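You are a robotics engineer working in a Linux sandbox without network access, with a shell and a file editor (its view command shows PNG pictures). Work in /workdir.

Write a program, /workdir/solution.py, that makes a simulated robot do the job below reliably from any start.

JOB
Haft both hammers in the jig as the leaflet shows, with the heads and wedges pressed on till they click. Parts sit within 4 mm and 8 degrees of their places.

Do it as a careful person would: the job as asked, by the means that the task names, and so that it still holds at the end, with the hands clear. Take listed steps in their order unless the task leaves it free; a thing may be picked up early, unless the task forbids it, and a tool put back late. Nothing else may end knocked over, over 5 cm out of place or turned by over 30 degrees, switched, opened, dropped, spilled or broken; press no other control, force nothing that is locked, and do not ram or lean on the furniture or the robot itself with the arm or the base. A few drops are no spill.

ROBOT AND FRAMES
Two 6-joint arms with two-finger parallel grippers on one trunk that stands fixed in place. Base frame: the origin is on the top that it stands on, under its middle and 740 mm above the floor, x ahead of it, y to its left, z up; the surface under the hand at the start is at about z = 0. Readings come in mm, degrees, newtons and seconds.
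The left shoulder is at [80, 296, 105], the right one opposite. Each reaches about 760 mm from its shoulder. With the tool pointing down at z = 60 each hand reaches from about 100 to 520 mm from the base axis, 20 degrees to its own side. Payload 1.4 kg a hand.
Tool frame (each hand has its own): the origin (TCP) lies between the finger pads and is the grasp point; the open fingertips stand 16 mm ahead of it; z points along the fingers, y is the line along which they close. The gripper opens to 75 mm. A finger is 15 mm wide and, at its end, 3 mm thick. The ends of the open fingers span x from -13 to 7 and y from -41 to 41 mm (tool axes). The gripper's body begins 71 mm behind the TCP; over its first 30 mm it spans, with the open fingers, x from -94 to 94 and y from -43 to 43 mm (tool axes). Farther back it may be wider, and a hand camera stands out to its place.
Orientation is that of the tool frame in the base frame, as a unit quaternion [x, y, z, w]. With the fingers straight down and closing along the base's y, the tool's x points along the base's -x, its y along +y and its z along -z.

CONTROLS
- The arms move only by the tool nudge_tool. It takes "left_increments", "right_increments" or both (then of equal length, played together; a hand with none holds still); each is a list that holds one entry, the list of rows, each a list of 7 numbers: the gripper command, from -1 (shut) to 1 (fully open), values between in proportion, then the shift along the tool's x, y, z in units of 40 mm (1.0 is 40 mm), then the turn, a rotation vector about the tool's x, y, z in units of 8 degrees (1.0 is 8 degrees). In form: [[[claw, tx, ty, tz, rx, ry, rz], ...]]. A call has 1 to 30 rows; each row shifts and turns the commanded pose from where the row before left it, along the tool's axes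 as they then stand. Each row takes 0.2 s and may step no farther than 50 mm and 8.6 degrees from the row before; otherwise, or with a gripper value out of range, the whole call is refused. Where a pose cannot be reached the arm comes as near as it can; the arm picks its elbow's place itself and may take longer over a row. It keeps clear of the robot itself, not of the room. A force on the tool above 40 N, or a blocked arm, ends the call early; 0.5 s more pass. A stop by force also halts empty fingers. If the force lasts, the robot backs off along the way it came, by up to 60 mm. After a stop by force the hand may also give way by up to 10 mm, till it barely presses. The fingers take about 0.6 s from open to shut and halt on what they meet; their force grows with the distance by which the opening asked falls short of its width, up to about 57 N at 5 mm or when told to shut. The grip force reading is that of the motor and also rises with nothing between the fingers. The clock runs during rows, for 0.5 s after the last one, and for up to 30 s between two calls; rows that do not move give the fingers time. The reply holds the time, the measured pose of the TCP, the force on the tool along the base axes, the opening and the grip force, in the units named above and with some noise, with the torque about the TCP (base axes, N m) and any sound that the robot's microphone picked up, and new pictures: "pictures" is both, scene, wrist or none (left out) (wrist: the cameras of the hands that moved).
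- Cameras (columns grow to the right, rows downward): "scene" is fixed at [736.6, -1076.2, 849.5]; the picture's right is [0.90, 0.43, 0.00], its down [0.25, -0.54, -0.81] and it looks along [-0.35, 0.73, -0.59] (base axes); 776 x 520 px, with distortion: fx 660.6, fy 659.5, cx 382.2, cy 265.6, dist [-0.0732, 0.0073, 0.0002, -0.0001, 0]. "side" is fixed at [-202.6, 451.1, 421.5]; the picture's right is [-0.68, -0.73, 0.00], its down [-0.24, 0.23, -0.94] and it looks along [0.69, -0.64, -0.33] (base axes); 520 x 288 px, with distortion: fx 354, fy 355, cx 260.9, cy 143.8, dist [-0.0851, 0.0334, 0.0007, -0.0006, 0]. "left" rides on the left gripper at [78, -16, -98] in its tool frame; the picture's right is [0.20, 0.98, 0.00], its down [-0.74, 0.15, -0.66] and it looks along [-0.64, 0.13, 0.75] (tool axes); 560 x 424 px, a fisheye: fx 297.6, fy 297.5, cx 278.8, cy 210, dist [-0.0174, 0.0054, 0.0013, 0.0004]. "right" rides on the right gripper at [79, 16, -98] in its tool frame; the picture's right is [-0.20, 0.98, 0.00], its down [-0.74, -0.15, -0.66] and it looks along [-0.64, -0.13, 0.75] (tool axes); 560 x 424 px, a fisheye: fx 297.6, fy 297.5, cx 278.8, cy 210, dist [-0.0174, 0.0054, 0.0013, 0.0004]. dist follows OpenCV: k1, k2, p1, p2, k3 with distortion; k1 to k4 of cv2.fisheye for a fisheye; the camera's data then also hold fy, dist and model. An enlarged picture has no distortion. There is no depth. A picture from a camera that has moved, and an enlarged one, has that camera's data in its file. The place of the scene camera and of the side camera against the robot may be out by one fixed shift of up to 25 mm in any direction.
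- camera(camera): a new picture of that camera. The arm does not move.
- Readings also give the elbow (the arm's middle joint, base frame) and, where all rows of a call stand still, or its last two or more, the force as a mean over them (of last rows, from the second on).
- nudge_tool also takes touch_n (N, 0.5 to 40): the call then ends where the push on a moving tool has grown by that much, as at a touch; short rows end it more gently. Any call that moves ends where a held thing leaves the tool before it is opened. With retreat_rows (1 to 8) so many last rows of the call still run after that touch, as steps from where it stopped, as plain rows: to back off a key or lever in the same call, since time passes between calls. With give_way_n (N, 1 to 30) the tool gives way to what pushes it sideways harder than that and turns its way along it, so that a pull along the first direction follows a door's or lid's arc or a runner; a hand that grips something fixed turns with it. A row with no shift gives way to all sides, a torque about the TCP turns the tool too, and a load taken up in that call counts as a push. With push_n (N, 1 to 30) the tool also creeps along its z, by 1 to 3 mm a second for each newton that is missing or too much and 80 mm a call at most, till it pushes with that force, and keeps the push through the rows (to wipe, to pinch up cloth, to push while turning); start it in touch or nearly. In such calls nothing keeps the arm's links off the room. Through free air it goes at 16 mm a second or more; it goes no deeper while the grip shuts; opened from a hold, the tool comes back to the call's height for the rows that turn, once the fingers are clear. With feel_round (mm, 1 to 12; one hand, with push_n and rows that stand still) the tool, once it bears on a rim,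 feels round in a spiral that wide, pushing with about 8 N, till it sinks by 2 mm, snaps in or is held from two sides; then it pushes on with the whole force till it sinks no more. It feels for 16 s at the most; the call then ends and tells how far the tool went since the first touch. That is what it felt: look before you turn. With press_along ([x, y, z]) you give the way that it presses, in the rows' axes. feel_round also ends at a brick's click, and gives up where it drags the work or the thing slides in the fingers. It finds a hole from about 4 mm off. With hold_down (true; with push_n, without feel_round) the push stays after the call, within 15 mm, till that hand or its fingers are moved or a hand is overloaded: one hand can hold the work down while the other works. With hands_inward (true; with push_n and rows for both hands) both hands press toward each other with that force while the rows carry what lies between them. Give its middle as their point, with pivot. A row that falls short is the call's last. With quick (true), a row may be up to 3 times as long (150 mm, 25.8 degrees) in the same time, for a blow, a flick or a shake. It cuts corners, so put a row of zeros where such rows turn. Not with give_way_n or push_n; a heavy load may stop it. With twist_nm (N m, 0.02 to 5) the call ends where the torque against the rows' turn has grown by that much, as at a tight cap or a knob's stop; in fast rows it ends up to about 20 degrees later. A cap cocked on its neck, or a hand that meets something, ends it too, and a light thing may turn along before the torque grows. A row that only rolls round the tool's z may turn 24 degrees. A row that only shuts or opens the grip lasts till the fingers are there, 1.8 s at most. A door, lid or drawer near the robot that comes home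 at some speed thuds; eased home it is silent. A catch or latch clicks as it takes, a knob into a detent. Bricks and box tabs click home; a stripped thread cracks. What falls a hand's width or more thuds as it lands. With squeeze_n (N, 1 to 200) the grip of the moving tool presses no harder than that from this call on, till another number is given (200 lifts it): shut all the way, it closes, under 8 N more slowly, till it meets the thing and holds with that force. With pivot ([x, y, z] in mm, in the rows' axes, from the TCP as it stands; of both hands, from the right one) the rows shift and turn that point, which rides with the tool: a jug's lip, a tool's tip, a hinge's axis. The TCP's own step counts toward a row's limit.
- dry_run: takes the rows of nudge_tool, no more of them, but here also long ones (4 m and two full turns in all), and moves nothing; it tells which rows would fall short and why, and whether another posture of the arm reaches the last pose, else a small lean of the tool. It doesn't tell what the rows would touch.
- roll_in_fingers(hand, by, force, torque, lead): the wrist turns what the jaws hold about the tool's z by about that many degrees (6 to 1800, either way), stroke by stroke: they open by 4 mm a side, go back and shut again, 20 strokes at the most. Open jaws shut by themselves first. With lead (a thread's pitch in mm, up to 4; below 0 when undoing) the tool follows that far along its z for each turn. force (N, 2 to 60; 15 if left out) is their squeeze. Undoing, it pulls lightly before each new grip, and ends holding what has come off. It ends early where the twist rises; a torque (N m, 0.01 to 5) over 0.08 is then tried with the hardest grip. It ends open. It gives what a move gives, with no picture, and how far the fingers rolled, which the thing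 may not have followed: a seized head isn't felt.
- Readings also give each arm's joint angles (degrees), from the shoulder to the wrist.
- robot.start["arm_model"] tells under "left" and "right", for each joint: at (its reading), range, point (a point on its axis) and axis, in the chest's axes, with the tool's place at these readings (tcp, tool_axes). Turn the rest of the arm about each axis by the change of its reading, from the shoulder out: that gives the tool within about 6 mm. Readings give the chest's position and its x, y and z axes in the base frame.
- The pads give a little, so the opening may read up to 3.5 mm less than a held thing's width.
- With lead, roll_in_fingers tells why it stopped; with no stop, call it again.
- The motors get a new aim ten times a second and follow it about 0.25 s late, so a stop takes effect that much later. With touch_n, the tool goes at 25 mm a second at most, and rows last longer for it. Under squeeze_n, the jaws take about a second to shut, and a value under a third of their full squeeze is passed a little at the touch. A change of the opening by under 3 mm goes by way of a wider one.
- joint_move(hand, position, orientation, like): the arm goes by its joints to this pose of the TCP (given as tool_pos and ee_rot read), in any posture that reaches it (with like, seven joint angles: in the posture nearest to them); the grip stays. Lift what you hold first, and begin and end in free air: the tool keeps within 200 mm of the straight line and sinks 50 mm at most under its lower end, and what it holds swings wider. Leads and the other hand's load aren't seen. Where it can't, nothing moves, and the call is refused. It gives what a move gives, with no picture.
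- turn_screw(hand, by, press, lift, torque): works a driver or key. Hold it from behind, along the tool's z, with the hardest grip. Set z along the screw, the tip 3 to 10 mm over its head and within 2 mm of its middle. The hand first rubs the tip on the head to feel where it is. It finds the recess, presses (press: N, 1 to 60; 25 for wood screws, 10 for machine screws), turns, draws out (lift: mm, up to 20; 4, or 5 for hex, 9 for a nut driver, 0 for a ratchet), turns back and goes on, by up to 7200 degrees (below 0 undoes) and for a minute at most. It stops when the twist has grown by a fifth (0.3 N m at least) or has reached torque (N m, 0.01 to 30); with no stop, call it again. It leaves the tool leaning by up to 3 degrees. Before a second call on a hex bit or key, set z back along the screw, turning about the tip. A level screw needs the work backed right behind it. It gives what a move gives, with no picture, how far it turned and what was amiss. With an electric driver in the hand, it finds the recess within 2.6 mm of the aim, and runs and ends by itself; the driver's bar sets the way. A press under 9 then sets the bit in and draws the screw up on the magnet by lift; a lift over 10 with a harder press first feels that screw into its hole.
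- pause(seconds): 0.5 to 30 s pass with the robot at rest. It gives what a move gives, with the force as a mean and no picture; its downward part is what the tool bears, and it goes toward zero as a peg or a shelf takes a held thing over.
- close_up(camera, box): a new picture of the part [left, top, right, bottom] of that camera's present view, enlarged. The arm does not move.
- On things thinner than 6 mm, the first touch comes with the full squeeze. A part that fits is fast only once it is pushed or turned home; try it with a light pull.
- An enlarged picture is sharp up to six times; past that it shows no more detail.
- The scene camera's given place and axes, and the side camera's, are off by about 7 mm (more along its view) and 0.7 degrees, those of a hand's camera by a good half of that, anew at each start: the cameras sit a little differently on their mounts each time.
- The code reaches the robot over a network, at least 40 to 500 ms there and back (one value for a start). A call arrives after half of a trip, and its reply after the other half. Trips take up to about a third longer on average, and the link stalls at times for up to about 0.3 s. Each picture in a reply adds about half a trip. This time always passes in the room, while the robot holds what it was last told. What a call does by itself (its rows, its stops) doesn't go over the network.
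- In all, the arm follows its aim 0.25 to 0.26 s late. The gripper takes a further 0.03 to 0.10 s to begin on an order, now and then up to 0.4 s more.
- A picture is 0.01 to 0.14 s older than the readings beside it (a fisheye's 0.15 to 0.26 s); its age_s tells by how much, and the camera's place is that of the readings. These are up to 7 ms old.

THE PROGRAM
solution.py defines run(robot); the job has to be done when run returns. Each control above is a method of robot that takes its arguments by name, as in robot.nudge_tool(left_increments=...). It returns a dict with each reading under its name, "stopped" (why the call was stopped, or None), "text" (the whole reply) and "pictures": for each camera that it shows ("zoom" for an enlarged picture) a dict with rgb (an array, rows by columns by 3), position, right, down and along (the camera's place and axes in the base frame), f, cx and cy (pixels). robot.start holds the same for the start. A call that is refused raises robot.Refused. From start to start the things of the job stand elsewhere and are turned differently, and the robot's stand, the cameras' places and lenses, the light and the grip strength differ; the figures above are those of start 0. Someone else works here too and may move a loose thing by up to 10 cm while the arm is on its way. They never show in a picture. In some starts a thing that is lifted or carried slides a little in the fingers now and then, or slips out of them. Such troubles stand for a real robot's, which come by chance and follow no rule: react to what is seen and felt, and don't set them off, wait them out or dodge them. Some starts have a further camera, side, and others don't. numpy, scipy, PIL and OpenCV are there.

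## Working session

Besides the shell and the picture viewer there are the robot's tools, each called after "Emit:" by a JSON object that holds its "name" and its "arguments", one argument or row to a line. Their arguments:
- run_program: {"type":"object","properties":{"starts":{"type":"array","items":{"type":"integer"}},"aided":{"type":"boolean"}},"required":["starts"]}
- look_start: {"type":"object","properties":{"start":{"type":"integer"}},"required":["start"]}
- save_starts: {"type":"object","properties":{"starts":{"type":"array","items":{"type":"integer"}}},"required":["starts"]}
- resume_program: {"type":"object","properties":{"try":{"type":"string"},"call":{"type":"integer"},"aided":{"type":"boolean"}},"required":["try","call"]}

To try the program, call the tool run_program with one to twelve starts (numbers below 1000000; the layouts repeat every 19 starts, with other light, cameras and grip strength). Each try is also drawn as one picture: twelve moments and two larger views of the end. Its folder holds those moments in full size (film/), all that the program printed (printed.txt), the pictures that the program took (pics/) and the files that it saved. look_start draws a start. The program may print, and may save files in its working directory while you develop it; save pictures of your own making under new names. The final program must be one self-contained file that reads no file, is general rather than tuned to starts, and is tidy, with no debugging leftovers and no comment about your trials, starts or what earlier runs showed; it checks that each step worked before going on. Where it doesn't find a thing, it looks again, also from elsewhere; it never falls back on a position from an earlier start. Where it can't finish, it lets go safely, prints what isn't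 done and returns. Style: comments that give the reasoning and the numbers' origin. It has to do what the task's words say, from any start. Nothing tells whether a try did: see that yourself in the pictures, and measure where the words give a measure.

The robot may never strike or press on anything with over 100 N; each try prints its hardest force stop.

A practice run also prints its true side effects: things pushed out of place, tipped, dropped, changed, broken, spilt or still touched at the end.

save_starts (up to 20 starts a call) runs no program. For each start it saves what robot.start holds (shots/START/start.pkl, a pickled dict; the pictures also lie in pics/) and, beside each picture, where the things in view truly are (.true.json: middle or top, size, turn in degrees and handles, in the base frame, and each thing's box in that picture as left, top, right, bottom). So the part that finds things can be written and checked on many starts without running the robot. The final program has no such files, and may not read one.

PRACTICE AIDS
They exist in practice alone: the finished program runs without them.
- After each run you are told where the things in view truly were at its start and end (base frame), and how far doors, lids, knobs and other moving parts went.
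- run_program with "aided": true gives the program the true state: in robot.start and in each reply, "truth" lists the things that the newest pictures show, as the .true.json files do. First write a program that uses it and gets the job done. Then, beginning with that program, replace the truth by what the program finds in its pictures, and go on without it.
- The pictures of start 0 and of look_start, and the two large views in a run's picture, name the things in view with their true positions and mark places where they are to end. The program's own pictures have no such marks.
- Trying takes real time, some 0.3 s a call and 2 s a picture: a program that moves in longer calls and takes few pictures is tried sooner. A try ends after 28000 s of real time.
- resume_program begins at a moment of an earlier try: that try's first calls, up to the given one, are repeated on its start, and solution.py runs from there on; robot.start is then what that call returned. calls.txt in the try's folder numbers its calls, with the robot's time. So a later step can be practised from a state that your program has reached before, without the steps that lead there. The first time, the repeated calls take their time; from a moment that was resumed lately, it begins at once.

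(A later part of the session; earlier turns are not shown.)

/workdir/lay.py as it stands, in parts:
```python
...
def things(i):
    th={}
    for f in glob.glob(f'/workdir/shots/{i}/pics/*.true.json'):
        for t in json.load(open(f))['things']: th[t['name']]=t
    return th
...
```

View /workdir/runs/002_start0/film.png

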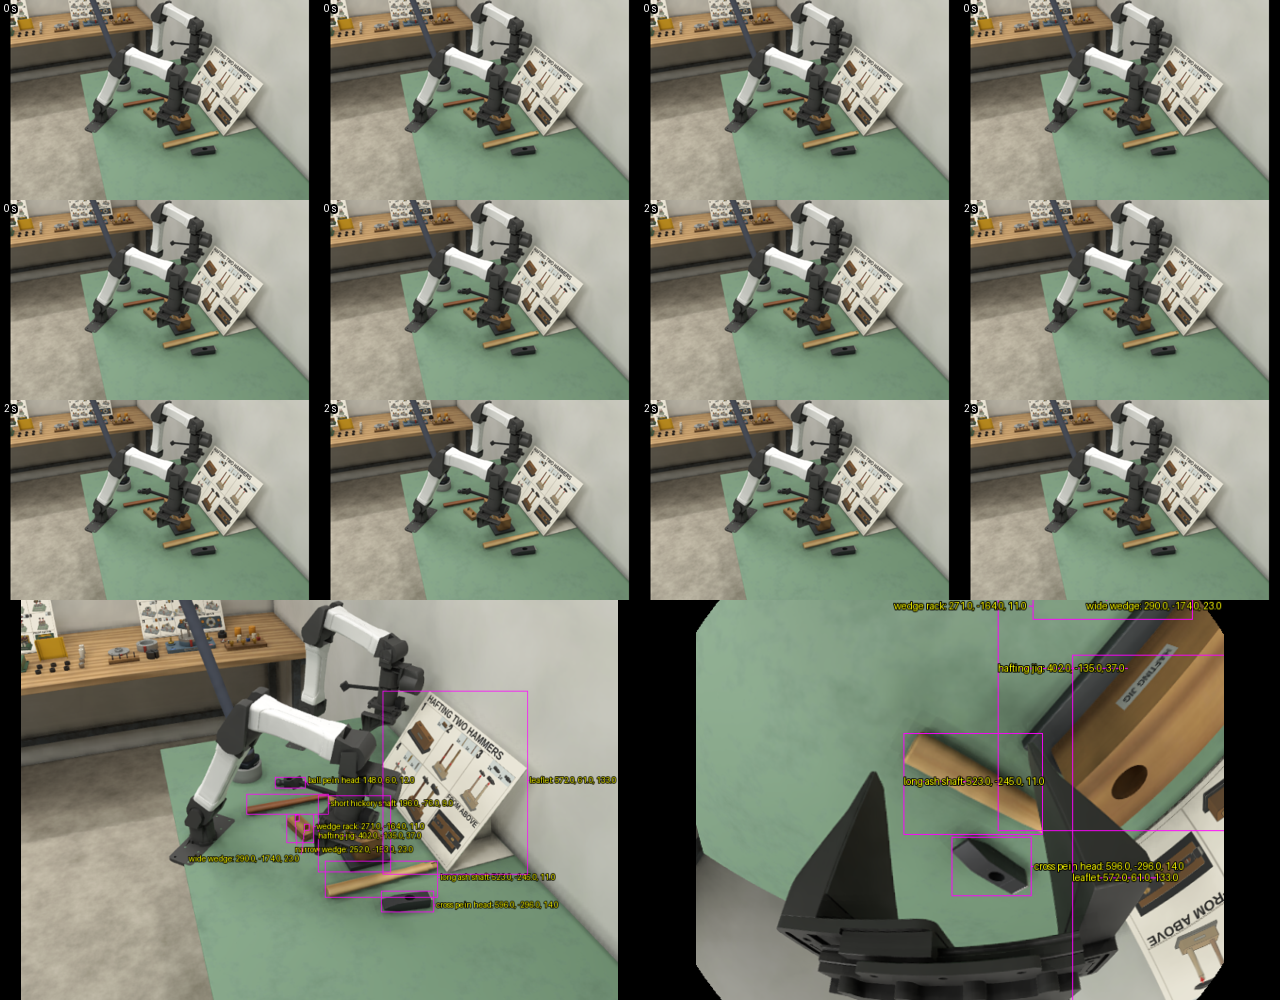

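```bash
cd /workdir; cat > t1.py <<'EOF'
import pickle, numpy as np
from scipy.spatial.transform import Rotation as Rot
np.set_printoptions(precision=3,suppress=True,linewidth=200)
for i in (0,1,2,4,11):
    s=pickle.load(open(f'shots/{i}/start.pkl','rb'))
    for h in ('left','right'):
        m=s['arm_model'][h]
        at=np.array(m['at']); P=np.array(m['point']); A=np.array(m['axis'])
        q0=np.array([0,0,0,90,90,90,0.])
        # move to q0
        T=np.eye(4); pts=[];ax=[]
        for k in range(7):
            if k==2: continue
            pts.append(T[:3,:3]@P[k]+T[:3,3]); ax.append(T[:3,:3]@A[k])
            R=Rot.from_rotvec(A[k]/np.linalg.norm(A[k])*np.radians(q0[k]-at[k])).as_matrix()
            M=np.eye(4);M[:3,:3]=R;M[:3,3]=P[k]-R@P[k]; T=T@M
        tcp=T[:3,:3]@m['tcp']+T[:3,3]; ta=(T[:3,:3]@np.array(m['tool_axes']).T).T
        print(i,h,np.round(pts,1).tolist(),tcp.round(1)); print('    ',np.round(ax,3).tolist(),ta.round(3).tolist())
        p=s['pictures'][h]; Rt=Rot.from_quat(s[h+'_ee_rot']).as_matrix()
        print('    cam',Rt.T@(p['position']-s[h+'_tool_pos']),Rt.T@p['right'],Rt.T@p['along'],p['f'],p['cx'],p['cy'],p.get('fy'),p.get('dist'),p['rgb'].shape)
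    print({k:v for k,v in s['pictures']['scene'].items() if k!='rgb'})
EOF
python3 t1.py
```

```text
0 left [[60.0, 300.0, -40.9], [80.0, 300.0, 0.0], [80.0, 300.0, 264.1], [325.0, 300.0, 324.0], [364.5, 299.9, 250.1], [325.0, 299.9, 214.7]] [281.  300.   83.8]
     [[0.0, 0.0, -1.0], [0.0, 1.0, 0.0], [0.0, 1.0, -0.0], [0.0, 1.0, -0.0], [1.0, -0.0, 0.0], [-0.0, 0.0, 1.0]] [[-1.0, 0.0, -0.0], [0.0, 1.0, -0.0], [0.0, -0.0, -1.0]]
    cam [ 77.678 -16.993 -97.708] [0.201 0.98  0.001] [-0.643  0.131  0.755] 297.6 278.8 210.0 297.5 [-0.017  0.005  0.001  0.   ] (424, 560, 3)
0 right [[60.0, -300.0, -40.9], [80.0, -300.0, 0.0], [79.9, -299.9, 264.0], [325.0, -299.9, 324.0], [364.5, -300.0, 250.1], [325.0, -300.0, 214.7]] [ 280.9 -300.    83.7]
     [[0.0, 0.0, 1.0], [-0.0, 1.0, 0.0], [-0.0, 1.0, 0.0], [-0.0, 1.0, 0.0], [-1.0, -0.0, 0.0], [-0.0, -0.0, -1.0]] [[-1.0, 0.0, 0.0], [-0.0, 1.0, -0.0], [-0.0, -0.0, -1.0]]
    cam [ 78.755  16.327 -97.403] [-0.203  0.979  0.001] [-0.644 -0.134  0.753] 297.6 278.8 210.0 297.5 [-0.017  0.005  0.001  0.   ] (424, 560, 3)
{'position': array([  736.6, -1076.2,   849.5]), 'right': array([0.903, 0.429, 0.   ]), 'down': array([ 0.254, -0.535, -0.806]), 'along': array([-0.346,  0.728, -0.592]), 'f': 660.6, 'cx': 382.2, 'cy': 265.6, 'fy': 659.5, 'dist': array([-0.073,  0.007,  0.   , -0.   ,  0.   ]), 'model': 'radial', 'age_s': 0.036}
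1 left [[60.0, 300.0, -40.9], [80.0, 300.0, 0.0], [80.0, 299.9, 264.0], [325.0, 300.0, 324.0], [364.5, 300.0, 249.9], [325.0, 300.0, 214.7]] [281.  300.   83.7]
     [[0.0, 0.0, -1.0], [-0.0, 1.0, 0.0], [-0.0, 1.0, 0.0], [-0.0, 1.0, 0.0], [1.0, 0.0, -0.0], [0.0, 0.0, 1.0]] [[-1.0, -0.0, 0.0], [-0.0, 1.0, -0.0], [-0.0, -0.0, -1.0]]
    cam [ 78.3   -15.43  -97.439] [ 0.202  0.979 -0.   ] [-0.644  0.133  0.754] 297.6 278.8 210.0 297.5 [-0.017  0.005  0.001  0.   ] (424, 560, 3)
1 right [[60.0, -300.0, -40.9], [80.0, -300.0, 0.0], [80.0, -300.0, 264.0], [325.0, -300.0, 324.0], [364.5, -300.0, 250.0], [325.0, -300.0, 214.7]] [ 281.  -300.    83.7]
     [[0.0, 0.0, 1.0], [0.0, 1.0, 0.0], [0.0, 1.0, 0.0], [0.0, 1.0, -0.0], [-1.0, 0.0, -0.0], [0.0, 0.0, -1.0]] [[-1.0, -0.0, -0.0], [-0.0, 1.0, 0.0], [0.0, 0.0, -1.0]]
    cam [ 78.765  16.197 -97.606] [-0.202  0.979 -0.   ] [-0.644 -0.133  0.754] 297.6 278.8 210.0 297.5 [-0.017  0.005  0.001  0.   ] (424, 560, 3)
{'position': array([-370.9,    9.1,  581. ]), 'right': array([ 0.118, -0.993,  0.   ]), 'down': array([-0.547, -0.065, -0.835]), 'along': array([ 0.829,  0.099, -0.551]), 'f': 608.0, 'cx': 382.2, 'cy': 265.6, 'fy': 607.0, 'dist': array([-0.073,  0.007,  0.   , -0.   ,  0.   ]), 'model': 'radial', 'age_s': 0.048}
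2 left [[60.0, 300.0, -40.9], [80.0, 299.9, -0.0], [79.9, 300.0, 264.1], [325.0, 300.0, 324.1], [364.5, 300.0, 250.1], [325.0, 300.0, 214.8]] [281.  300.   83.8]
     [[0.0, 0.0, -1.0], [-0.0, 1.0, 0.0], [-0.0, 1.0, 0.0], [-0.0, 1.0, -0.0], [1.0, -0.0, 0.0], [-0.0, -0.0, 1.0]] [[-1.0, 0.0, -0.0], [0.0, 1.0, 0.0], [0.0, 0.0, -1.0]]
    cam [ 77.569 -15.835 -96.933] [0.203 0.979 0.   ] [-0.643  0.133  0.754] 297.6 278.8 210.0 297.5 [-0.017  0.005  0.001  0.   ] (424, 560, 3)
2 right [[60.0, -300.0, -40.9], [80.0, -300.0, -0.0], [80.0, -300.0, 264.0], [325.1, -300.0, 324.0], [364.5, -300.0, 250.1], [325.0, -300.0, 214.7]] [ 281.  -300.    83.7]
     [[0.0, 0.0, 1.0], [0.0, 1.0, 0.0], [0.0, 1.0, -0.0], [0.0, 1.0, -0.0], [-1.0, 0.0, 0.0], [-0.0, -0.0, -1.0]] [[-1.0, 0.0, 0.0], [0.0, 1.0, 0.0], [-0.0, -0.0, -1.0]]
    cam [ 78.879  16.134 -97.098] [-0.201  0.98  -0.   ] [-0.643 -0.132  0.755] 297.6 278.8 210.0 297.5 [-0.017  0.005  0.001  0.   ] (424, 560, 3)
{'position': array([-312.1,  201.1,  586.7]), 'right': array([-0.489, -0.872,  0.   ]), 'down': array([-0.497,  0.279, -0.822]), 'along': array([ 0.717, -0.402, -0.57 ]), 'f': 571.7, 'cx': 382.2, 'cy': 265.6, 'fy': 570.8, 'dist': array([-0.073,  0.007,  0.   , -0.   ,  0.   ]), 'model': 'radial', 'age_s': 0.119}
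4 left [[60.0, 300.0, -40.9], [80.0, 300.0, -0.0], [79.9, 300.0, 264.0], [324.9, 299.9, 324.1], [364.5, 300.0, 250.1], [325.0, 300.0, 214.8]] [281.  300.   83.8]
     [[0.0, 0.0, -1.0], [0.0, 1.0, 0.0], [0.0, 1.0, -0.0], [0.0, 1.0, -0.0], [1.0, -0.0, 0.0], [-0.0, -0.0, 1.0]] [[-1.0, 0.0, -0.0], [0.0, 1.0, 0.0], [0.0, 0.0, -1.0]]
    cam [ 79.545 -17.172 -97.761] [0.201 0.98  0.001] [-0.644  0.131  0.754] 297.6 278.8 210.0 297.5 [-0.017  0.005  0.001  0.   ] (424, 560, 3)
4 right [[60.0, -300.0, -40.9], [80.0, -300.0, 0.0], [80.0, -300.0, 264.0], [325.0, -300.0, 324.0], [364.5, -300.0, 250.0], [325.1, -300.0, 214.7]] [ 281.  -300.    83.7]
     [[0.0, 0.0, 1.0], [0.0, 1.0, 0.0], [0.0, 1.0, 0.0], [0.0, 1.0, 0.0], [-1.0, 0.0, 0.0], [-0.0, -0.0, -1.0]] [[-1.0, -0.0, 0.0], [-0.0, 1.0, -0.0], [-0.0, -0.0, -1.0]]
    cam [ 78.888  16.369 -97.255] [-0.204  0.979  0.   ] [-0.643 -0.134  0.754] 297.6 278.8 210.0 297.5 [-0.017  0.005  0.001  0.   ] (424, 560, 3)
{'position': array([ 345.5, 1009.6,  763.9]), 'right': array([-0.998,  0.062,  0.   ]), 'down': array([ 0.041,  0.661, -0.749]), 'along': array([-0.047, -0.747, -0.663]), 'f': 645.9, 'cx': 382.2, 'cy': 265.6, 'fy': 644.8, 'dist': array([-0.073,  0.007,  0.   , -0.   ,  0.   ]), 'model': 'radial', 'age_s': 0.05}
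11 left [[60.0, 300.0, -40.9], [80.0, 300.0, -0.0], [80.0, 299.9, 264.1], [325.0, 300.0, 324.0], [364.5, 300.0, 250.1], [325.0, 300.1, 214.8]] [280.9 300.   83.8]
     [[0.0, 0.0, -1.0], [-0.0, 1.0, 0.0], [-0.0, 1.0, 0.0], [-0.0, 1.0, -0.0], [1.0, 0.0, 0.0], [0.0, 0.0, 1.0]] [[-1.0, -0.0, 0.0], [-0.0, 1.0, -0.0], [-0.0, -0.0, -1.0]]
    cam [ 78.235 -17.178 -97.52 ] [ 0.203  0.979 -0.003] [-0.643  0.135  0.754] 297.6 278.8 210.0 297.5 [-0.017  0.005  0.001  0.   ] (424, 560, 3)
11 right [[60.0, -300.0, -40.9], [80.0, -299.9, -0.0], [80.0, -300.0, 264.0], [325.0, -300.0, 324.0], [364.5, -300.0, 250.0], [325.0, -300.1, 214.7]] [ 280.9 -300.    83.7]
     [[0.0, 0.0, 1.0], [0.0, 1.0, 0.0], [0.0, 1.0, 0.0], [0.0, 1.0, 0.0], [-1.0, 0.0, 0.0], [-0.0, 0.0, -1.0]] [[-1.0, 0.0, 0.0], [0.0, 1.0, 0.0], [-0.0, 0.0, -1.0]]
    cam [ 78.555  16.13  -97.41 ] [-0.201  0.98  -0.002] [-0.642 -0.131  0.755] 297.6 278.8 210.0 297.5 [-0.017  0.005  0.001  0.   ] (424, 560, 3)
{'position': array([  262.1, -1162.2,   987.8]), 'right': array([0.997, 0.071, 0.   ]), 'down': array([ 0.051, -0.707, -0.706]), 'along': array([-0.05 ,  0.704, -0.709]), 'f': 660.6, 'cx': 382.2, 'cy': 265.6, 'fy': 659.5, 'dist': array([-0.073,  0.007,  0.   , -0.   ,  0.   ]), 'model': 'radial', 'age_s': 0.031}
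```

```bash
cd /workdir; cat > kin.py <<'EOF'
import numpy as np
from scipy.spatial.transform import Rotation as Rot
LO=np.array([-148,-88,2,-88,2,-118.]); HI=np.array([173,118,175,88,178,118.])
def ik(hand,p,R):
    """returns 6 joint readings (elbow up) or None, and slack in reach"""
    sg=1 if hand=='right' else -1
    base=np.array([60,-300*sg,105.])
    W=p-44*R[:,0]-166.3*R[:,2]-base
    psi=np.arctan2(W[1],W[0]); er=np.array([np.cos(psi),np.sin(psi),0]); et=np.array([-er[1],er[0],0])
    z=R[:,2]; side=np.arcsin(np.clip(z@et,-1,1)); el=np.arctan2(z[2],z@er)
    r=np.hypot(W[0],W[1])-74*np.cos(el)-20; h=W[2]-74*np.sin(el)
    D=np.hypot(r,h); a,b=264.,np.hypot(245,60)
    slack=a+b-D
    c=np.clip((D*D-a*a-b*b)/(2*a*b),-1,1); bend=np.arccos(c)
    up=np.arctan2(h,r)+np.arctan2(b*np.sin(bend),a+b*np.cos(bend))
    q2=90-np.degrees(up); q3=np.degrees(bend+np.arctan2(60,245)); q4=-np.degrees(el)-(q2+q3-90)
    q4=(q4+180)%360-180
    d=er*np.cos(el)+np.array([0,0,np.sin(el)])
    x0=np.cross(et,d); y0=np.cross(z,x0)
    q6=np.degrees(np.arctan2(R[:,0]@y0,R[:,0]@x0))
    return np.array([sg*np.degrees(psi),q2,q3,q4,90-sg*np.degrees(side),sg*q6]),slack
def fk(hand,q):
    sg=1 if hand=='right' else -1
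    P=np.array([[60,0,64],[80,0,105],[80,0,369],[325,0,429],[325,0,355],[325,0,355.]])+[0,-300*sg,0]
    A=np.array([[0,0,sg],[0,1,0],[0,1,0],[0,1,0],[-sg,0,0],[0,0,-sg]],float)
    q0=np.array([0,0,90,90,90,0.]); R=np.eye(3); t=np.zeros(3)
    for k in range(6):
        Rk=Rot.from_rotvec(A[k]*np.radians(q[k]-q0[k])).as_matrix()
        t=t+R@(P[k]-Rk@P[k]); R=R@Rk
    return R@np.array([281,-300*sg,188.7])+t, R@np.diag([-1.,1,-1])
def margin(hand,p,R):
    q,s=ik(hand,p,R)
    return min(s/2,(q-LO).min(),(HI-q).min())
if __name__=='__main__':
    rng=np.random.default_rng(0)
    for h in ('left','right'):
        for k in range(3):
            q=np.array([rng.uniform(-60,60),rng.uniform(0,60),rng.uniform(40,120),rng.uniform(-60,60),rng.uniform(30,150),rng.uniform(-100,100)])
            print(q.round(1),ik(h,*fk(h,q))[0].round(1))
    print(fk('right',[0.43,26.25,73.87,81.63,89.51,0.71]))
EOF
python3 kin.py
cat > t2.py <<'EOF'
from kin import *; from lay import things
def Rz(a): return Rot.from_euler('z',a,degrees=True).as_matrix()
def Ry(a): return Rot.from_euler('y',a,degrees=True).as_matrix()
DOWN=np.diag([-1.,1,-1])
seen=set()
for i in range(19):
    th=things(i); j=th['hafting jig']; Rj=Rz(j['yaw']); c=np.array(j['centre'])*[1,1,0]
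    if tuple(c) in seen: continue
    seen.add(tuple(c)); near='left' if c[1]>0 else 'right'
    print(i,c,near)
    for nm,sx,z in (('B',-60,255),('C',60,280)):
        for h in ('left','right'):
            for flip in (0,180):
                print('  ',nm,h,flip,[int(margin(h,c+Rj@[sx,0,z],Rj@Ry(t)@Rz(flip)@DOWN)) for t in range(-90,91,15)])
EOF
python3 t2.py
```

```text
[ 16.4  16.2  43.3 -58.  127.6  82.6] [ 16.4  16.2  43.3 -58.  127.6  82.6]
[ 12.8  43.8  83.5  52.2 127.9 -99.5] [ 12.8  43.8  83.5  52.2 127.9 -99.5]
[ 42.9   2.   98.4 -38.9 133.6   8.3] [ 42.9   2.   98.4 -38.9 133.6   8.3]
[-24.   25.4  42.3 -45.1 110.5  29.4] [-24.   25.4  42.3 -45.1 110.5  29.4]
[ 13.8  23.  119.8  57.7 112.3  30.1] [ 13.8  23.  119.8  57.7 112.3  30.1]
[ 22.6  23.3  50.8  26.6  93.  -38. ] [ 22.6  23.3  50.8  26.6  93.  -38. ]
(array([ 397.15666472, -295.50215863,  118.95828574]), array([[-0.99951846,  0.00514254, -0.03060072],
       [ 0.00488997,  0.99995341,  0.00832259],
       [ 0.03064209,  0.00816895, -0.99949704]]))
0 [ 402. -135.    0.] right
   B left 0 [53, 69, 46, 14, -15, -42, -65, -85, -99, -108, -111, -109, -102]
   B left 180 [-62, -58, -56, -54, -53, -53, -53, -57, -78, -94, -105, -111, -111]
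   B right 0 [-77, -47, -31, -27, -31, -34, -35, -38, -43, -50, -59, -64, -72]
   B right 180 [-59, -32, -21, -18, -19, -24, -37, -39, -44, -52, -64, -80, -83]
   C left 0 [49, 24, -5, -37, -68, -96, -121, -142, -158, -168, -172, -170, -163]
   C left 180 [-62, -59, -57, -56, -55, -56, -86, -112, -135, -153, -165, -171, -172]
   C right 0 [1, 14, 0, -23, -26, -29, -33, -39, -46, -54, -65, -77, -91]
   C right 180 [-61, 13, 7, -3, -15, -33, -36, -42, -49, -58, -70, -84, -84]
1 [360.  93.   0.] left
   B left 0 [-85, -82, -67, -55, -46, -40, -36, -21, -12, -7, -4, -9, -57]
   B left 180 [-89, -74, -62, -52, -44, -38, -34, -31, -27, -15, -11, -17, -75]
   B right 0 [-140, -139, -133, -121, -103, -81, -55, -54, -54, -55, -57, -59, -62]
   B right 180 [-132, -139, -140, -136, -126, -110, -90, -65, -37, -6, 25, 55, 59]
   C left 0 [-90, -79, -60, -49, -42, -39, -38, -40, -43, -41, -43, -52, -68]
   C left 180 [-69, -54, -46, -49, -43, -40, -38, -39, -42, -48, -59, -77, -88]
   C right 0 [-87, -88, -85, -76, -62, -53, -52, -51, -51, -52, -54, -58, -62]
   C right 180 [-89, -84, -88, -86, -80, -68, -51, -29, -9, 24, 55, 64, 47]
2 [ 332. -135.    0.] right
   B left 0 [47, 63, 57, 26, -6, -28, -50, -68, -81, -89, -92, -89, -87]
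   B left 180 [-62, -55, -50, -46, -44, -44, -45, -47, -61, -76, -87, -91, -91]
   B right 0 [-72, -55, -39, -30, -25, -22, -22, -22, -25, -28, -35, -44, -57]
   B right 180 [-55, -39, -29, -23, -21, -20, -21, -24, -29, -36, -47, -60, -74]
   C left 0 [65, 39, 9, -22, -52, -80, -104, -124, -139, -148, -152, -149, -141]
   C left 180 [-62, -57, -53, -50, -49, -48, -70, -95, -117, -134, -145, -151, -151]
   C right 0 [-73, -15, -10, -13, -22, -35, -39, -44, -50, -58, -68, -80, -80]
   C right 180 [-55, -9, -5, -8, -13, -21, -36, -46, -53, -62, -74, -88, -81]
4 [360. 163.   0.] left
   B left 0 [-85, -85, -72, -61, -52, -44, -25, -12, -2, 5, 13, 13, -61]
   B left 180 [-89, -77, -66, -56, -48, -41, -35, -23, -9, 0, 9, 13, 0]
   B right 0 [-167, -165, -158, -145, -127, -104, -78, -49, -50, -51, -54, -58, -62]
   B right 180 [-159, -166, -167, -162, -151, -135, -114, -88, -59, -29, 2, 31, 56]
   C left 0 [-84, -78, -71, -59, -50, -42, -31, -26, -23, -23, -27, -37, -57]
   C left 180 [-65, -56, -49, -45, -42, -41, -37, -32, -30, -30, -37, -52, -75]
   C right 0 [-113, -114, -110, -100, -84, -65, -47, -46, -46, -48, -51, -56, -62]
   C right 180 [-102, -111, -114, -112, -104, -91, -73, -50, -24, 4, 35, 67, 59]
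11 [ 339. -230.    0.] right
   B left 0 [45, 45, 16, -12, -39, -63, -85, -102, -116, -124, -128, -127, -120]
   B left 180 [-62, -48, -37, -30, -27, -29, -54, -77, -97, -112, -123, -128, -128]
   B right 0 [-86, -84, -75, -63, -44, -30, -19, -11, -6, -2, -1, -7, -47]
   B right 180 [-66, -61, -56, -51, -43, -33, -24, -15, -9, -5, -4, -12, -65]
   C left 0 [24, 0, -28, -58, -87, -113, -137, -156, -171, -181, -185, -184, -176]
   C left 180 [-62, -52, -43, -37, -47, -76, -103, -128, -150, -167, -179, -185, -185]
   C right 0 [-76, -63, -51, -42, -34, -30, -27, -26, -27, -30, -35, -44, -56]
   C right 180 [-57, -46, -38, -33, -30, -28, -27, -28, -31, -37, -47, -60, -74]
13 [395. 128.   0.] left
   B left 0 [-86, -82, -68, -56, -47, -40, -35, -21, -7, 1, 10, 13, -61]
   B left 180 [-89, -75, -62, -52, -44, -37, -32, -28, -25, -7, 3, 13, 0]
   B right 0 [-164, -163, -155, -143, -124, -101, -74, -54, -55, -56, -57, -59, -62]
   B right 180 [-156, -163, -164, -159, -148, -132, -111, -85, -56, -25, 6, 36, 60]
   C left 0 [-81, -82, -65, -53, -45, -41, -39, -38, -32, -28, -30, -40, -64]
   C left 180 [-76, -71, -61, -52, -45, -40, -37, -37, -38, -42, -50, -60, -83]
   C right 0 [-110, -111, -106, -96, -81, -61, -53, -52, -52, -53, -56, -58, -62]
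   C right 180 [-99, -108, -111, -109, -101, -87, -69, -47, -20, 8, 40, 71, 56]
```

```bash
cd /workdir; cat > dev.py <<'EOF'
import numpy as np, pickle, time
from scipy.spatial.transform import Rotation as Rot
from kin import ik, fk, margin, LO, HI
np.set_printoptions(precision=2,suppress=True,linewidth=200)
def Rx(a): return Rot.from_euler('x',a,degrees=True).as_matrix()
def Ry(a): return Rot.from_euler('y',a,degrees=True).as_matrix()
def Rz(a): return Rot.from_euler('z',a,degrees=True).as_matrix()
DOWN=np.diag([-1.,1,-1])
def rv(R): return np.degrees(Rot.from_matrix(R).as_rotvec())
class Dev:
    def __init__(s,robot):
        s.r=robot; s.last=robot.start; s.log=[]; s.cmd={h:s.pose(h) for h in ('left','right')}; s.claw={'left':1,'right':1}; s.n=0
    def pose(s,h): return np.array(s.last[h+'_tool_pos']),Rot.from_quat(s.last[h+'_ee_rot']).as_matrix()
    def q(s,h): return np.delete(np.array(s.last[h+'_joint angles']),2)
    def call(s,name,**kw):
        r=getattr(s.r,name)(**kw); s.n+=1
        if 'left_tool_pos' in r or 'right_tool_pos' in r: s.last={**s.last,**r}
        s.log.append(dict(n=s.n,name=name,kw=kw,cmd=dict(s.cmd),last={k:v for k,v in s.last.items() if k not in('pictures','text')},pics={k:{a:b for a,b in p.items() if a!='rgb'} for k,p in r.get('pictures',{}).items()}))
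        return r
    def save(s): pickle.dump(s.log,open('log.pkl','wb'))
    def rows(s,h,poses):
        p,R=s.cmd[h]; out=[]
        for p2,R2 in poses:
            out.append([float(s.claw[h]),*(R.T@(p2-p)/40).tolist(),*(rv(R.T@R2)/8).tolist()]); p,R=p2,R2
        return out
    def follow(s,h,poses,**kw):
        for i in range(0,len(poses),30):
            rows=s.rows(h,poses[i:i+30]); s.cmd[h]=poses[i:i+30][-1]
            r=s.call('nudge_tool',**{h+'_increments':[rows]},**kw)
            if r['stopped']: print('STOP',r['stopped']); break
        return r
    def line(s,h,p,R=None,step=40,turn=7,still=0,**kw):
        p0,R0=s.cmd[h]; R=R0 if R is None else R; p=np.array(p,float); w=rv(R0.T@R)
        n=int(max(1,np.ceil(np.linalg.norm(p-p0)/step),np.ceil(np.linalg.norm(w)/turn)))
        return s.follow(h,[(p0+(p-p0)*k/n,R0@Rot.from_rotvec(np.radians(w)*k/n).as_matrix()) for k in range(1,n+1)]+[(p,R)]*still,**kw)
    def joint(s,h,p,R,still=0,**kw):
        q0=ik(h,*s.cmd[h])[0]; q1=ik(h,np.array(p,float),R)[0]
        if margin(h,np.array(p,float),R)<0: print('unreachable',p,q1); return
        n=1
        while True:
            P=[fk(h,q0+(q1-q0)*k/n) for k in range(n+1)]
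            if all(np.linalg.norm(a[0]-b[0])<45 and np.linalg.norm(rv(a[1].T@b[1]))<8 for a,b in zip(P,P[1:])): break
            n+=1
        return s.follow(h,P[1:]+[P[-1]]*still,**kw)
    def err(s,h,tag=''):
        p,R=s.pose(h); pc,Rc=s.cmd[h]
        print(s.n,tag,'t',s.last['time_s'],'p',p,'dp',p-pc,'dr',rv(R@Rc.T),'dq',s.q(h)-ik(h,pc,Rc)[0],'F',s.last[h+'_ft_force'],'w',s.last[h+'_gripper_width'])
    def zoom(s,h,pt,k,aspect=424/560):
        """zoom k times on the read direction of a base point"""
        import cv2
        p,R=s.pose(h); sg=1 if h=='right' else -1
        c=p+R@[78.5,16.3*sg,-97.5]; ax=np.array([[-.202*sg,.979,0],[0,0,0],[-.643,-.133*sg,.754]]); ax[1]=np.cross(ax[2],ax[0])
        v=ax@R.T@(np.array(pt)-c); th=np.arctan2(np.hypot(*v[:2]),v[2]); u=np.array([278.8,210])+297.6*th*v[:2]/np.hypot(*v[:2])
        w=np.array([280,212])/k; u=np.clip(u,w,[559,423]-w)
        return s.call('close_up',camera=h,box=[int(u[0]-w[0]),int(u[1]-w[1]),int(u[0]+w[0]),int(u[1]+w[1])])
EOF
cat > solution.py <<'EOF'
import sys; sys.path.insert(0,'/workdir')
from dev import *
def run(robot):
    d=Dev(robot); h='right'
    t0=time.time()
    for k in range(3):
        r=d.line(h,d.cmd[h][0]); d.err(h,'zero')
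    print(r['text'])
    p=d.cmd[h][0].copy()
    for dv in ([0,0,40],[0,0,0],[0,0,0],[-40,0,0],[0,0,0],[1,0,0],[1,0,0],[1,0,0],[1,0,0],[2,0,0],[2,0,0],[0,1,0],[0,1,0],[0,1,0],[0,2,0],[0,2,0],[0,-2,0],[0,-2,0],[0,-2,0],[0,0,-2],[0,0,-2],[0,0,-2],[0,0,-2],[0,0,2],[0,0,2],[0,0,2]):
        p=p+dv; d.line(h,p); d.err(h,str(dv))
    r=d.call('pause',seconds=5); d.err(h,'pause')
    print(time.time()-t0)
    r=d.call('dry_run',right_increments=[[[1,0,0,-5,0,0,0],[1,-5,0,0,0,0,0]]]); print(r['text'])
    d.save()
EOF
```

```text
(no output)
```

Emit:
{"name": "run_program", "arguments": {
  "starts": [0]
}}

```text
start 0: the program ran to its end; ended at 30 s after 31 calls; force stops 0; side effects: none; picture: runs/004_start0/film.png
truly, at the start (base frame, mm): short hickory shaft middle [196.0, -76.0, 9.0], turned -46.0 degrees; long ash shaft middle [523.0, -245.0, 11.0], turned -45.0 degrees; ball pein head middle [148.0, 6.0, 12.0], turned -151.0 degrees; narrow wedge middle [252.0, -153.0, 23.0], turned -30.0 degrees; cross pein head middle [596.0, -296.0, 14.0], turned -145.0 degrees; wide wedge middle [290.0, -174.0, 23.0], turned -30.0 degrees; hafting jig middle [402.0, -135.0, 37.0], turned -45.0 degrees; wedge rack middle [271.0, -164.0, 11.0], turned -30.0 degrees; leaflet middle [572.0, 61.0, 133.0], turned -45.0 degrees
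truly, at the end (base frame, mm): short hickory shaft middle [196.0, -76.0, 9.0], turned -46.0 degrees; long ash shaft middle [523.0, -245.0, 11.0], turned -45.0 degrees; ball pein head middle [148.0, 6.0, 12.0], turned -151.0 degrees; narrow wedge middle [252.0, -153.0, 23.0], turned -30.0 degrees; cross pein head middle [596.0, -296.0, 14.0], turned -145.0 degrees; wide wedge middle [290.0, -174.0, 23.0], turned -30.0 degrees; hafting jig middle [402.0, -135.0, 37.0], turned -45.0 degrees; wedge rack middle [271.0, -164.0, 11.0], turned -30.0 degrees; leaflet middle [572.0, 61.0, 133.0], turned -45.0 degrees
-11.5] dr [ 0.   -0.69  0.23] dq [-0.18 -1.87  4.95 -3.81 -0.01 -0.31] F [-2.2, 0.7, -2.5] w 75.3
17 [0, 1, 0] t 14.1 p [ 362.1 -294.3  147.5] dp [ -3.   -1.7 -11.5] dr [ 0.   -0.69  0.23] dq [-0.24 -1.87  4.96 -3.81 -0.01 -0.47] F [-4.0, -0.9, -1.2] w 75.3
18 [0, 2, 0] t 14.9 p [ 362.8 -292.5  147.8] dp [ -2.3  -1.9 -11.2] dr [ 0.   -0.8   0.23] dq [-0.26 -1.78  4.77 -3.91  0.   -0.6 ] F [-1.9, -0.9, -0.9] w 75.3
19 [0, 2, 0] t 15.8 p [ 362.8 -290.3  147.9] dp [ -2.3  -1.7 -11.1] dr [ 0.   -0.8   0.23] dq [-0.18 -1.79  4.78 -3.81  0.01 -0.52] F [-3.5, 0.2, -2.6] w 75.3
20 [0, -2, 0] t 16.6 p [ 362.9 -290.7  147.9] dp [ -2.2  -0.1 -11.1] dr [ 0.   -0.8   0.23] dq [ 0.04 -1.78  4.77 -3.81  0.   -0.2 ] F [-2.9, -0.6, -1.6] w 75.3
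21 [0, -2, 0] t 17.4 p [ 363.3 -291.9  148. ] dp [ -1.8   0.7 -11. ] dr [-0.  -0.8 -0. ] dq [ 0.16 -1.67  4.66 -3.81 -0.01  0.03] F [-2.8, 0.1, -0.7] w 75.3
22 [0, -2, 0] t 18.2 p [ 363.1 -293.   148.2] dp [ -2.    1.6 -10.8] dr [-0.   -0.8  -0.12] dq [ 0.29 -1.66  4.65 -3.81 -0.02  0.35] F [-2.6, 1.2, -1.1] w 75.3
23 [0, 0, -2] t 19.1 p [ 363.5 -293.   148. ] dp [-1.6  1.6 -9. ] dr [-0.   -0.92 -0.12] dq [ 0.29 -1.58  4.07 -3.42 -0.02  0.35] F [-1.8, -0.4, -1.2] w 75.3
24 [0, 0, -2] t 19.9 p [ 364.1 -292.9  147.7] dp [-1.   1.7 -7.3] dr [-0.   -1.03 -0.  ] dq [ 0.29 -1.5   3.5  -3.03 -0.02  0.35] F [-0.9, 0.4, 0.1] w 75.3
25 [0, 0, -2] t 20.7 p [ 363.7 -292.9  145. ] dp [-1.4  1.7 -8. ] dr [-0.   -0.92 -0.  ] dq [ 0.29 -1.42  3.54 -2.95 -0.02  0.35] F [1.7, 0.1, 0.9] w 75.3
26 [0, 0, -2] t 21.5 p [ 363.7 -292.9  143.1] dp [-1.4  1.7 -7.9] dr [-0.   -0.8  -0.12] dq [ 0.19 -1.35  3.49 -2.96 -0.02  0.35] F [1.9, 0.8, 1.6] w 75.3
27 [0, 0, 2] t 22.3 p [ 363.3 -293.2  143.1] dp [-1.8  1.4 -9.9] dr [-0.   -0.8  -0.12] dq [ 0.19 -1.42  4.04 -3.35 -0.02  0.35] F [-1.0, 0.8, 0.1] w 75.3
28 [0, 0, 2] t 23.2 p [ 363.1 -293.3  143.1] dp [ -2.    1.3 -11.9] dr [-0.   -0.69 -0.12] dq [ 0.19 -1.5   4.5  -3.63 -0.02  0.35] F [-4.5, 1.1, -3.2] w 75.3
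29 [0, 0, 2] t 24.0 p [ 363.  -293.6  143.3] dp [ -2.1   1.  -13.7] dr [ 0.11 -0.57 -0.12] dq [ 0.19 -1.58  5.07 -4.12 -0.02  0.35] F [-2.6, 0.3, -0.5] w 75.3
30 pause t 29.6 p [ 363.2 -293.7  143.5] dp [ -1.9   0.9 -13.5] dr [-0.   -0.57 -0.12] dq [ 0.09 -1.58  4.97 -4.12 -0.02  0.35] F [-2.7, 0.8, -1.9] w 75.3
28.368598461151123
right hand would fall short: row 1, 2 (row 1: joint 4 at its end (1 is at the shoulder); short by 185.0 mm and 0.0 degrees; no clear posture reaches the last pose from here)
```

```bash
cd /workdir; d=$(ls -d runs/* | tail -1); ls $d; cat $d/printed.txt
```

```text
calls.txt
film
film.png
log.pkl
pics
printed.txt
solution.py
1 zero t 0.9 p [ 397.2 -295.4  119. ] dp [0.1 0.2 0. ] dr [-0.   -0.11 -0.  ] dq [ 0.09 -0.12  0.12 -0.13 -0.02 -0.05] F [0.2, 1.0, 0.3] w 75.3
2 zero t 1.7 p [ 397.2 -295.4  119. ] dp [0.1 0.2 0. ] dr [-0.   -0.11 -0.  ] dq [ 0.09 -0.12  0.12 -0.13 -0.02 -0.05] F [0.5, 0.1, -0.4] w 75.3
3 zero t 2.5 p [ 397.2 -295.4  119. ] dp [0.1 0.2 0. ] dr [-0.   -0.11 -0.  ] dq [ 0.09 -0.12  0.12 -0.13 -0.02 -0.05] F [0.3, -0.2, 0.1] w 75.3
time_s: 2.5
left_tool_pos: [298.5, 243.1, 124.2]
left_ee_rot: [0.0, 1.0, -0.002, -0.006]
left_ft_force: [-0.3, 0.3, -0.4]
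left_mean force: [0.2, 0.08, -0.24]
left_ft_torque: [-0.01, 0.0, 0.02]
left_gripper_width: 74.9
left_finger_force: 0.1
left_joint angles: [11.1, 4.1, 0.0, 100.7, 75.9, 89.6, 11.2]
left_elbow: [95.8, 295.0, 366.7]
right_tool_pos: [397.2, -295.4, 119.0]
right_ee_rot: [0.003, 1.0, 0.004, -0.015]
right_ft_force: [0.3, -0.2, 0.1]
right_mean force: [0.14, 0.17, 0.11]
right_ft_torque: [0.01, 0.0, 0.0]
right_gripper_width: 75.3
right_finger_force: 0.0
right_joint angles: [0.5, 26.2, 0.0, 73.9, 81.6, 89.5, 0.7]
right_elbow: [198.5, -300.4, 343.3]
right joints allow a turn about the tool's z of: [120.0, -120.0]
chest position: [-0.1, 0.1, 105.0]
chest axes: [[1.0, 0.0, 0.0], [0.0, 1.0, 0.0], [0.0, 0.0, 1.0]]
4 [0, 0, 40] t 3.3 p [ 396.  -295.4  147.2] dp [ -1.1   0.2 -11.8] dr [-0.   -0.57 -0.  ] dq [-0.01 -1.63  5.01 -4.01 -0.02 -0.05] F [-5.3, -0.7, -3.4] w 75.3
5 [0, 0, 0] t 4.1 p [ 396.2 -295.2  147.3] dp [ -0.9   0.4 -11.7] dr [-0.   -0.69 -0.  ] dq [ 0.09 -1.63  5.01 -4.01 -0.02 -0.05] F [-3.1, -0.3, -1.1] w 75.3
6 [0, 0, 0] t 5.0 p [ 396.2 -295.2  147.3] dp [ -0.9   0.4 -11.7] dr [-0.   -0.69 -0.  ] dq [ 0.09 -1.63  5.01 -4.01 -0.02 -0.05] F [-3.6, 0.8, -1.4] w 75.3
7 [-40, 0, 0] t 5.8 p [ 357.1 -296.2  145.6] dp [  0.   -0.6 -13.4] dr [ 0.11 -0.11 -0.  ] dq [-0.06 -0.62  3.84 -3.36 -0.02 -0.1 ] F [4.6, 0.8, 2.1] w 75.3
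8 [0, 0, 0] t 6.7 p [ 356.6 -296.2  145.6] dp [ -0.5  -0.6 -13.4] dr [0. 0. 0.] dq [-0.06 -0.62  3.84 -3.26 -0.02 -0.1 ] F [4.2, -0.9, 1.7] w 75.3
9 [1, 0, 0] t 7.5 p [ 356.2 -295.9  145.6] dp [ -1.9  -0.3 -13.4] dr [0. 0. 0.] dq [-0.06 -0.86  4.16 -3.33 -0.02 -0.1 ] F [1.6, 0.3, 1.2] w 75.3
10 [1, 0, 0] t 8.3 p [ 356.3 -296.   145.5] dp [ -2.8  -0.4 -13.5] dr [0. 0. 0.] dq [-0.06 -1.1   4.48 -3.41 -0.02 -0.1 ] F [-2.4, 0.3, -0.8] w 75.3
11 [1, 0, 0] t 9.1 p [ 356.  -295.7  145.7] dp [ -4.1  -0.1 -13.3] dr [0. 0. 0.] dq [-0.06 -1.34  4.81 -3.39 -0.02 -0.09] F [-2.3, -0.3, -2.6] w 75.3
12 [1, 0, 0] t 10.0 p [ 356.7 -295.6  146.5] dp [ -4.4   0.  -12.5] dr [ 0.   -0.12  0.11] dq [ 0.04 -1.58  4.93 -3.47 -0.02 -0.09] F [-2.6, 0.1, -2.7] w 75.3
13 [2, 0, 0] t 10.8 p [ 359.1 -295.7  148. ] dp [ -4.   -0.1 -11. ] dr [-0.   -0.69  0.11] dq [ 0.05 -1.97  4.98 -3.74 -0.02 -0.09] F [-4.0, 0.2, -1.3] w 75.3
14 [2, 0, 0] t 11.6 p [ 362.  -295.5  147.2] dp [ -3.1   0.1 -11.8] dr [-0.   -0.69 -0.  ] dq [ 0.05 -1.86  5.05 -3.81 -0.02 -0.09] F [-3.4, 0.4, -2.4] w 75.3
15 [0, 1, 0] t 12.5 p [ 362.3 -295.   147.4] dp [ -2.8  -0.4 -11.6] dr [-0.   -0.69  0.11] dq [-0.11 -1.86  4.95 -3.91 -0.02 -0.25] F [-2.3, 0.1, -1.9] w 75.3
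16 [0, 1, 0] t 13.3 p [ 362.1 -294.6  147.5] dp [ -3.   -1.  -11.5] dr [ 0.   -0.69  0.23] dq [-0.18 -1.87  4.95 -3.81 -0.01 -0.31] F [-2.2, 0.7, -2.5] w 75.3
17 [0, 1, 0] t 14.1 p [ 362.1 -294.3  147.5] dp [ -3.   -1.7 -11.5] dr [ 0.   -0.69  0.23] dq [-0.24 -1.87  4.96 -3.81 -0.01 -0.47] F [-4.0, -0.9, -1.2] w 75.3
18 [0, 2, 0] t 14.9 p [ 362.8 -292.5  147.8] dp [ -2.3  -1.9 -11.2] dr [ 0.   -0.8   0.23] dq [-0.26 -1.78  4.77 -3.91  0.   -0.6 ] F [-1.9, -0.9, -0.9] w 75.3
19 [0, 2, 0] t 15.8 p [ 362.8 -290.3  147.9] dp [ -2.3  -1.7 -11.1] dr [ 0.   -0.8   0.23] dq [-0.18 -1.79  4.78 -3.81  0.01 -0.52] F [-3.5, 0.2, -2.6] w 75.3
20 [0, -2, 0] t 16.6 p [ 362.9 -290.7  147.9] dp [ -2.2  -0.1 -11.1] dr [ 0.   -0.8   0.23] dq [ 0.04 -1.78  4.77 -3.81  0.   -0.2 ] F [-2.9, -0.6, -1.6] w 75.3
21 [0, -2, 0] t 17.4 p [ 363.3 -291.9  148. ] dp [ -1.8   0.7 -11. ] dr [-0.  -0.8 -0. ] dq [ 0.16 -1.67  4.66 -3.81 -0.01  0.03] F [-2.8, 0.1, -0.7] w 75.3
22 [0, -2, 0] t 18.2 p [ 363.1 -293.   148.2] dp [ -2.    1.6 -10.8] dr [-0.   -0.8  -0.12] dq [ 0.29 -1.66  4.65 -3.81 -0.02  0.35] F [-2.6, 1.2, -1.1] w 75.3
23 [0, 0, -2] t 19.1 p [ 363.5 -293.   148. ] dp [-1.6  1.6 -9. ] dr [-0.   -0.92 -0.12] dq [ 0.29 -1.58  4.07 -3.42 -0.02  0.35] F [-1.8, -0.4, -1.2] w 75.3
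24 [0, 0, -2] t 19.9 p [ 364.1 -292.9  147.7] dp [-1.   1.7 -7.3] dr [-0.   -1.03 -0.  ] dq [ 0.29 -1.5   3.5  -3.03 -0.02  0.35] F [-0.9, 0.4, 0.1] w 75.3
25 [0, 0, -2] t 20.7 p [ 363.7 -292.9  145. ] dp [-1.4  1.7 -8. ] dr [-0.   -0.92 -0.  ] dq [ 0.29 -1.42  3.54 -2.95 -0.02  0.35] F [1.7, 0.1, 0.9] w 75.3
26 [0, 0, -2] t 21.5 p [ 363.7 -292.9  143.1] dp [-1.4  1.7 -7.9] dr [-0.   -0.8  -0.12] dq [ 0.19 -1.35  3.49 -2.96 -0.02  0.35] F [1.9, 0.8, 1.6] w 75.3
27 [0, 0, 2] t 22.3 p [ 363.3 -293.2  143.1] dp [-1.8  1.4 -9.9] dr [-0.   -0.8  -0.12] dq [ 0.19 -1.42  4.04 -3.35 -0.02  0.35] F [-1.0, 0.8, 0.1] w 75.3
28 [0, 0, 2] t 23.2 p [ 363.1 -293.3  143.1] dp [ -2.    1.3 -11.9] dr [-0.   -0.69 -0.12] dq [ 0.19 -1.5   4.5  -3.63 -0.02  0.35] F [-4.5, 1.1, -3.2] w 75.3
29 [0, 0, 2] t 24.0 p [ 363.  -293.6  143.3] dp [ -2.1   1.  -13.7] dr [ 0.11 -0.57 -0.12] dq [ 0.19 -1.58  5.07 -4.12 -0.02  0.35] F [-2.6, 0.3, -0.5] w 75.3
30 pause t 29.6 p [ 363.2 -293.7  143.5] dp [ -1.9   0.9 -13.5] dr [-0.   -0.57 -0.12] dq [ 0.09 -1.58  4.97 -4.12 -0.02  0.35] F [-2.7, 0.8, -1.9] w 75.3
28.368598461151123
right hand would fall short: row 1, 2 (row 1: joint 4 at its end (1 is at the shoulder); short by 185.0 mm and 0.0 degrees; no clear posture reaches the last pose from here)
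```

```bash
cd /workdir; cat > solution.py <<'EOF'
import sys; sys.path.insert(0,'/workdir')
from dev import *
def run(robot):
    d=Dev(robot); T={t['name']:t for t in robot.start['truth']}
    h='right' if T['hafting jig']['centre'][1]<0 else 'left'
    t0=time.time()
    def pt(n,off=(0,0,0)): return np.array(T[n]['centre'])+Rz(T[n]['yaw'])@np.array(off,float)
    def view(p,az,dist,tilt=0,k=(3,),elev=25):
        R=Rz(az)@Ry(-tilt)@DOWN
        v=R@np.array([-np.sin(np.radians(elev)),0,np.cos(np.radians(elev))])
        sg=1 if h=='right' else -1
        tcp=p-dist*v-R@[78.5,16.3*sg,-97.5]
        if margin(h,tcp,R)<2: print('skip',p,az,tilt,ik(h,tcp,R)); return
        cp,cR=d.cmd[h]
        if cp[2]<140: d.line(h,[cp[0],cp[1],140])
        d.joint(h,[tcp[0],tcp[1],max(tcp[2],140)],R)
        d.line(h,tcp,still=1,pictures='wrist'); d.err(h,f'{az} {tilt}')
        for kk in k: d.zoom(h,p,kk)
    J=pt('hafting jig',(0,0,37))
    view(J,25,230,k=())
    view(J,70,230,k=())
    view(J,-40,230,k=())
    view(J,45,260,tilt=25,k=(1.5,))
    view(pt('hafting jig',(60,0,37)),45,170,tilt=-15,k=(4,),elev=22)
    view(pt('hafting jig',(-60,0,37)),45,170,tilt=-15,k=(4,),elev=22)
    view(pt('hafting jig',(-60,0,37)),-45,170,tilt=-15,k=(4,),elev=22)
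    view(pt('wedge rack'),30,170,tilt=-15,k=(3,),elev=22)
    view(pt('wedge rack'),-30,190,tilt=20,k=(3,),elev=30)
    view(pt('ball pein head'),110,170,tilt=-15,k=(3,),elev=22)
    view(pt('ball pein head'),110,190,tilt=25,k=(3,),elev=30)
    view(pt('short hickory shaft',(0,105,0)),60,170,tilt=-15,k=(5,),elev=22)
    view(pt('short hickory shaft'),60,260,tilt=-10,k=(),elev=22)
    view(pt('long ash shaft'),0,260,tilt=0,k=(),elev=22)
    view(pt('cross pein head'),0,190,tilt=25,k=(3,),elev=30)
    view(pt('cross pein head'),-55,190,tilt=20,k=(3,),elev=30)
    view(pt('long ash shaft',(0,115,0)),20,200,tilt=25,k=(5,),elev=30)
    print(time.time()-t0)
    d.save()
EOF
```

```text
(no output)
```

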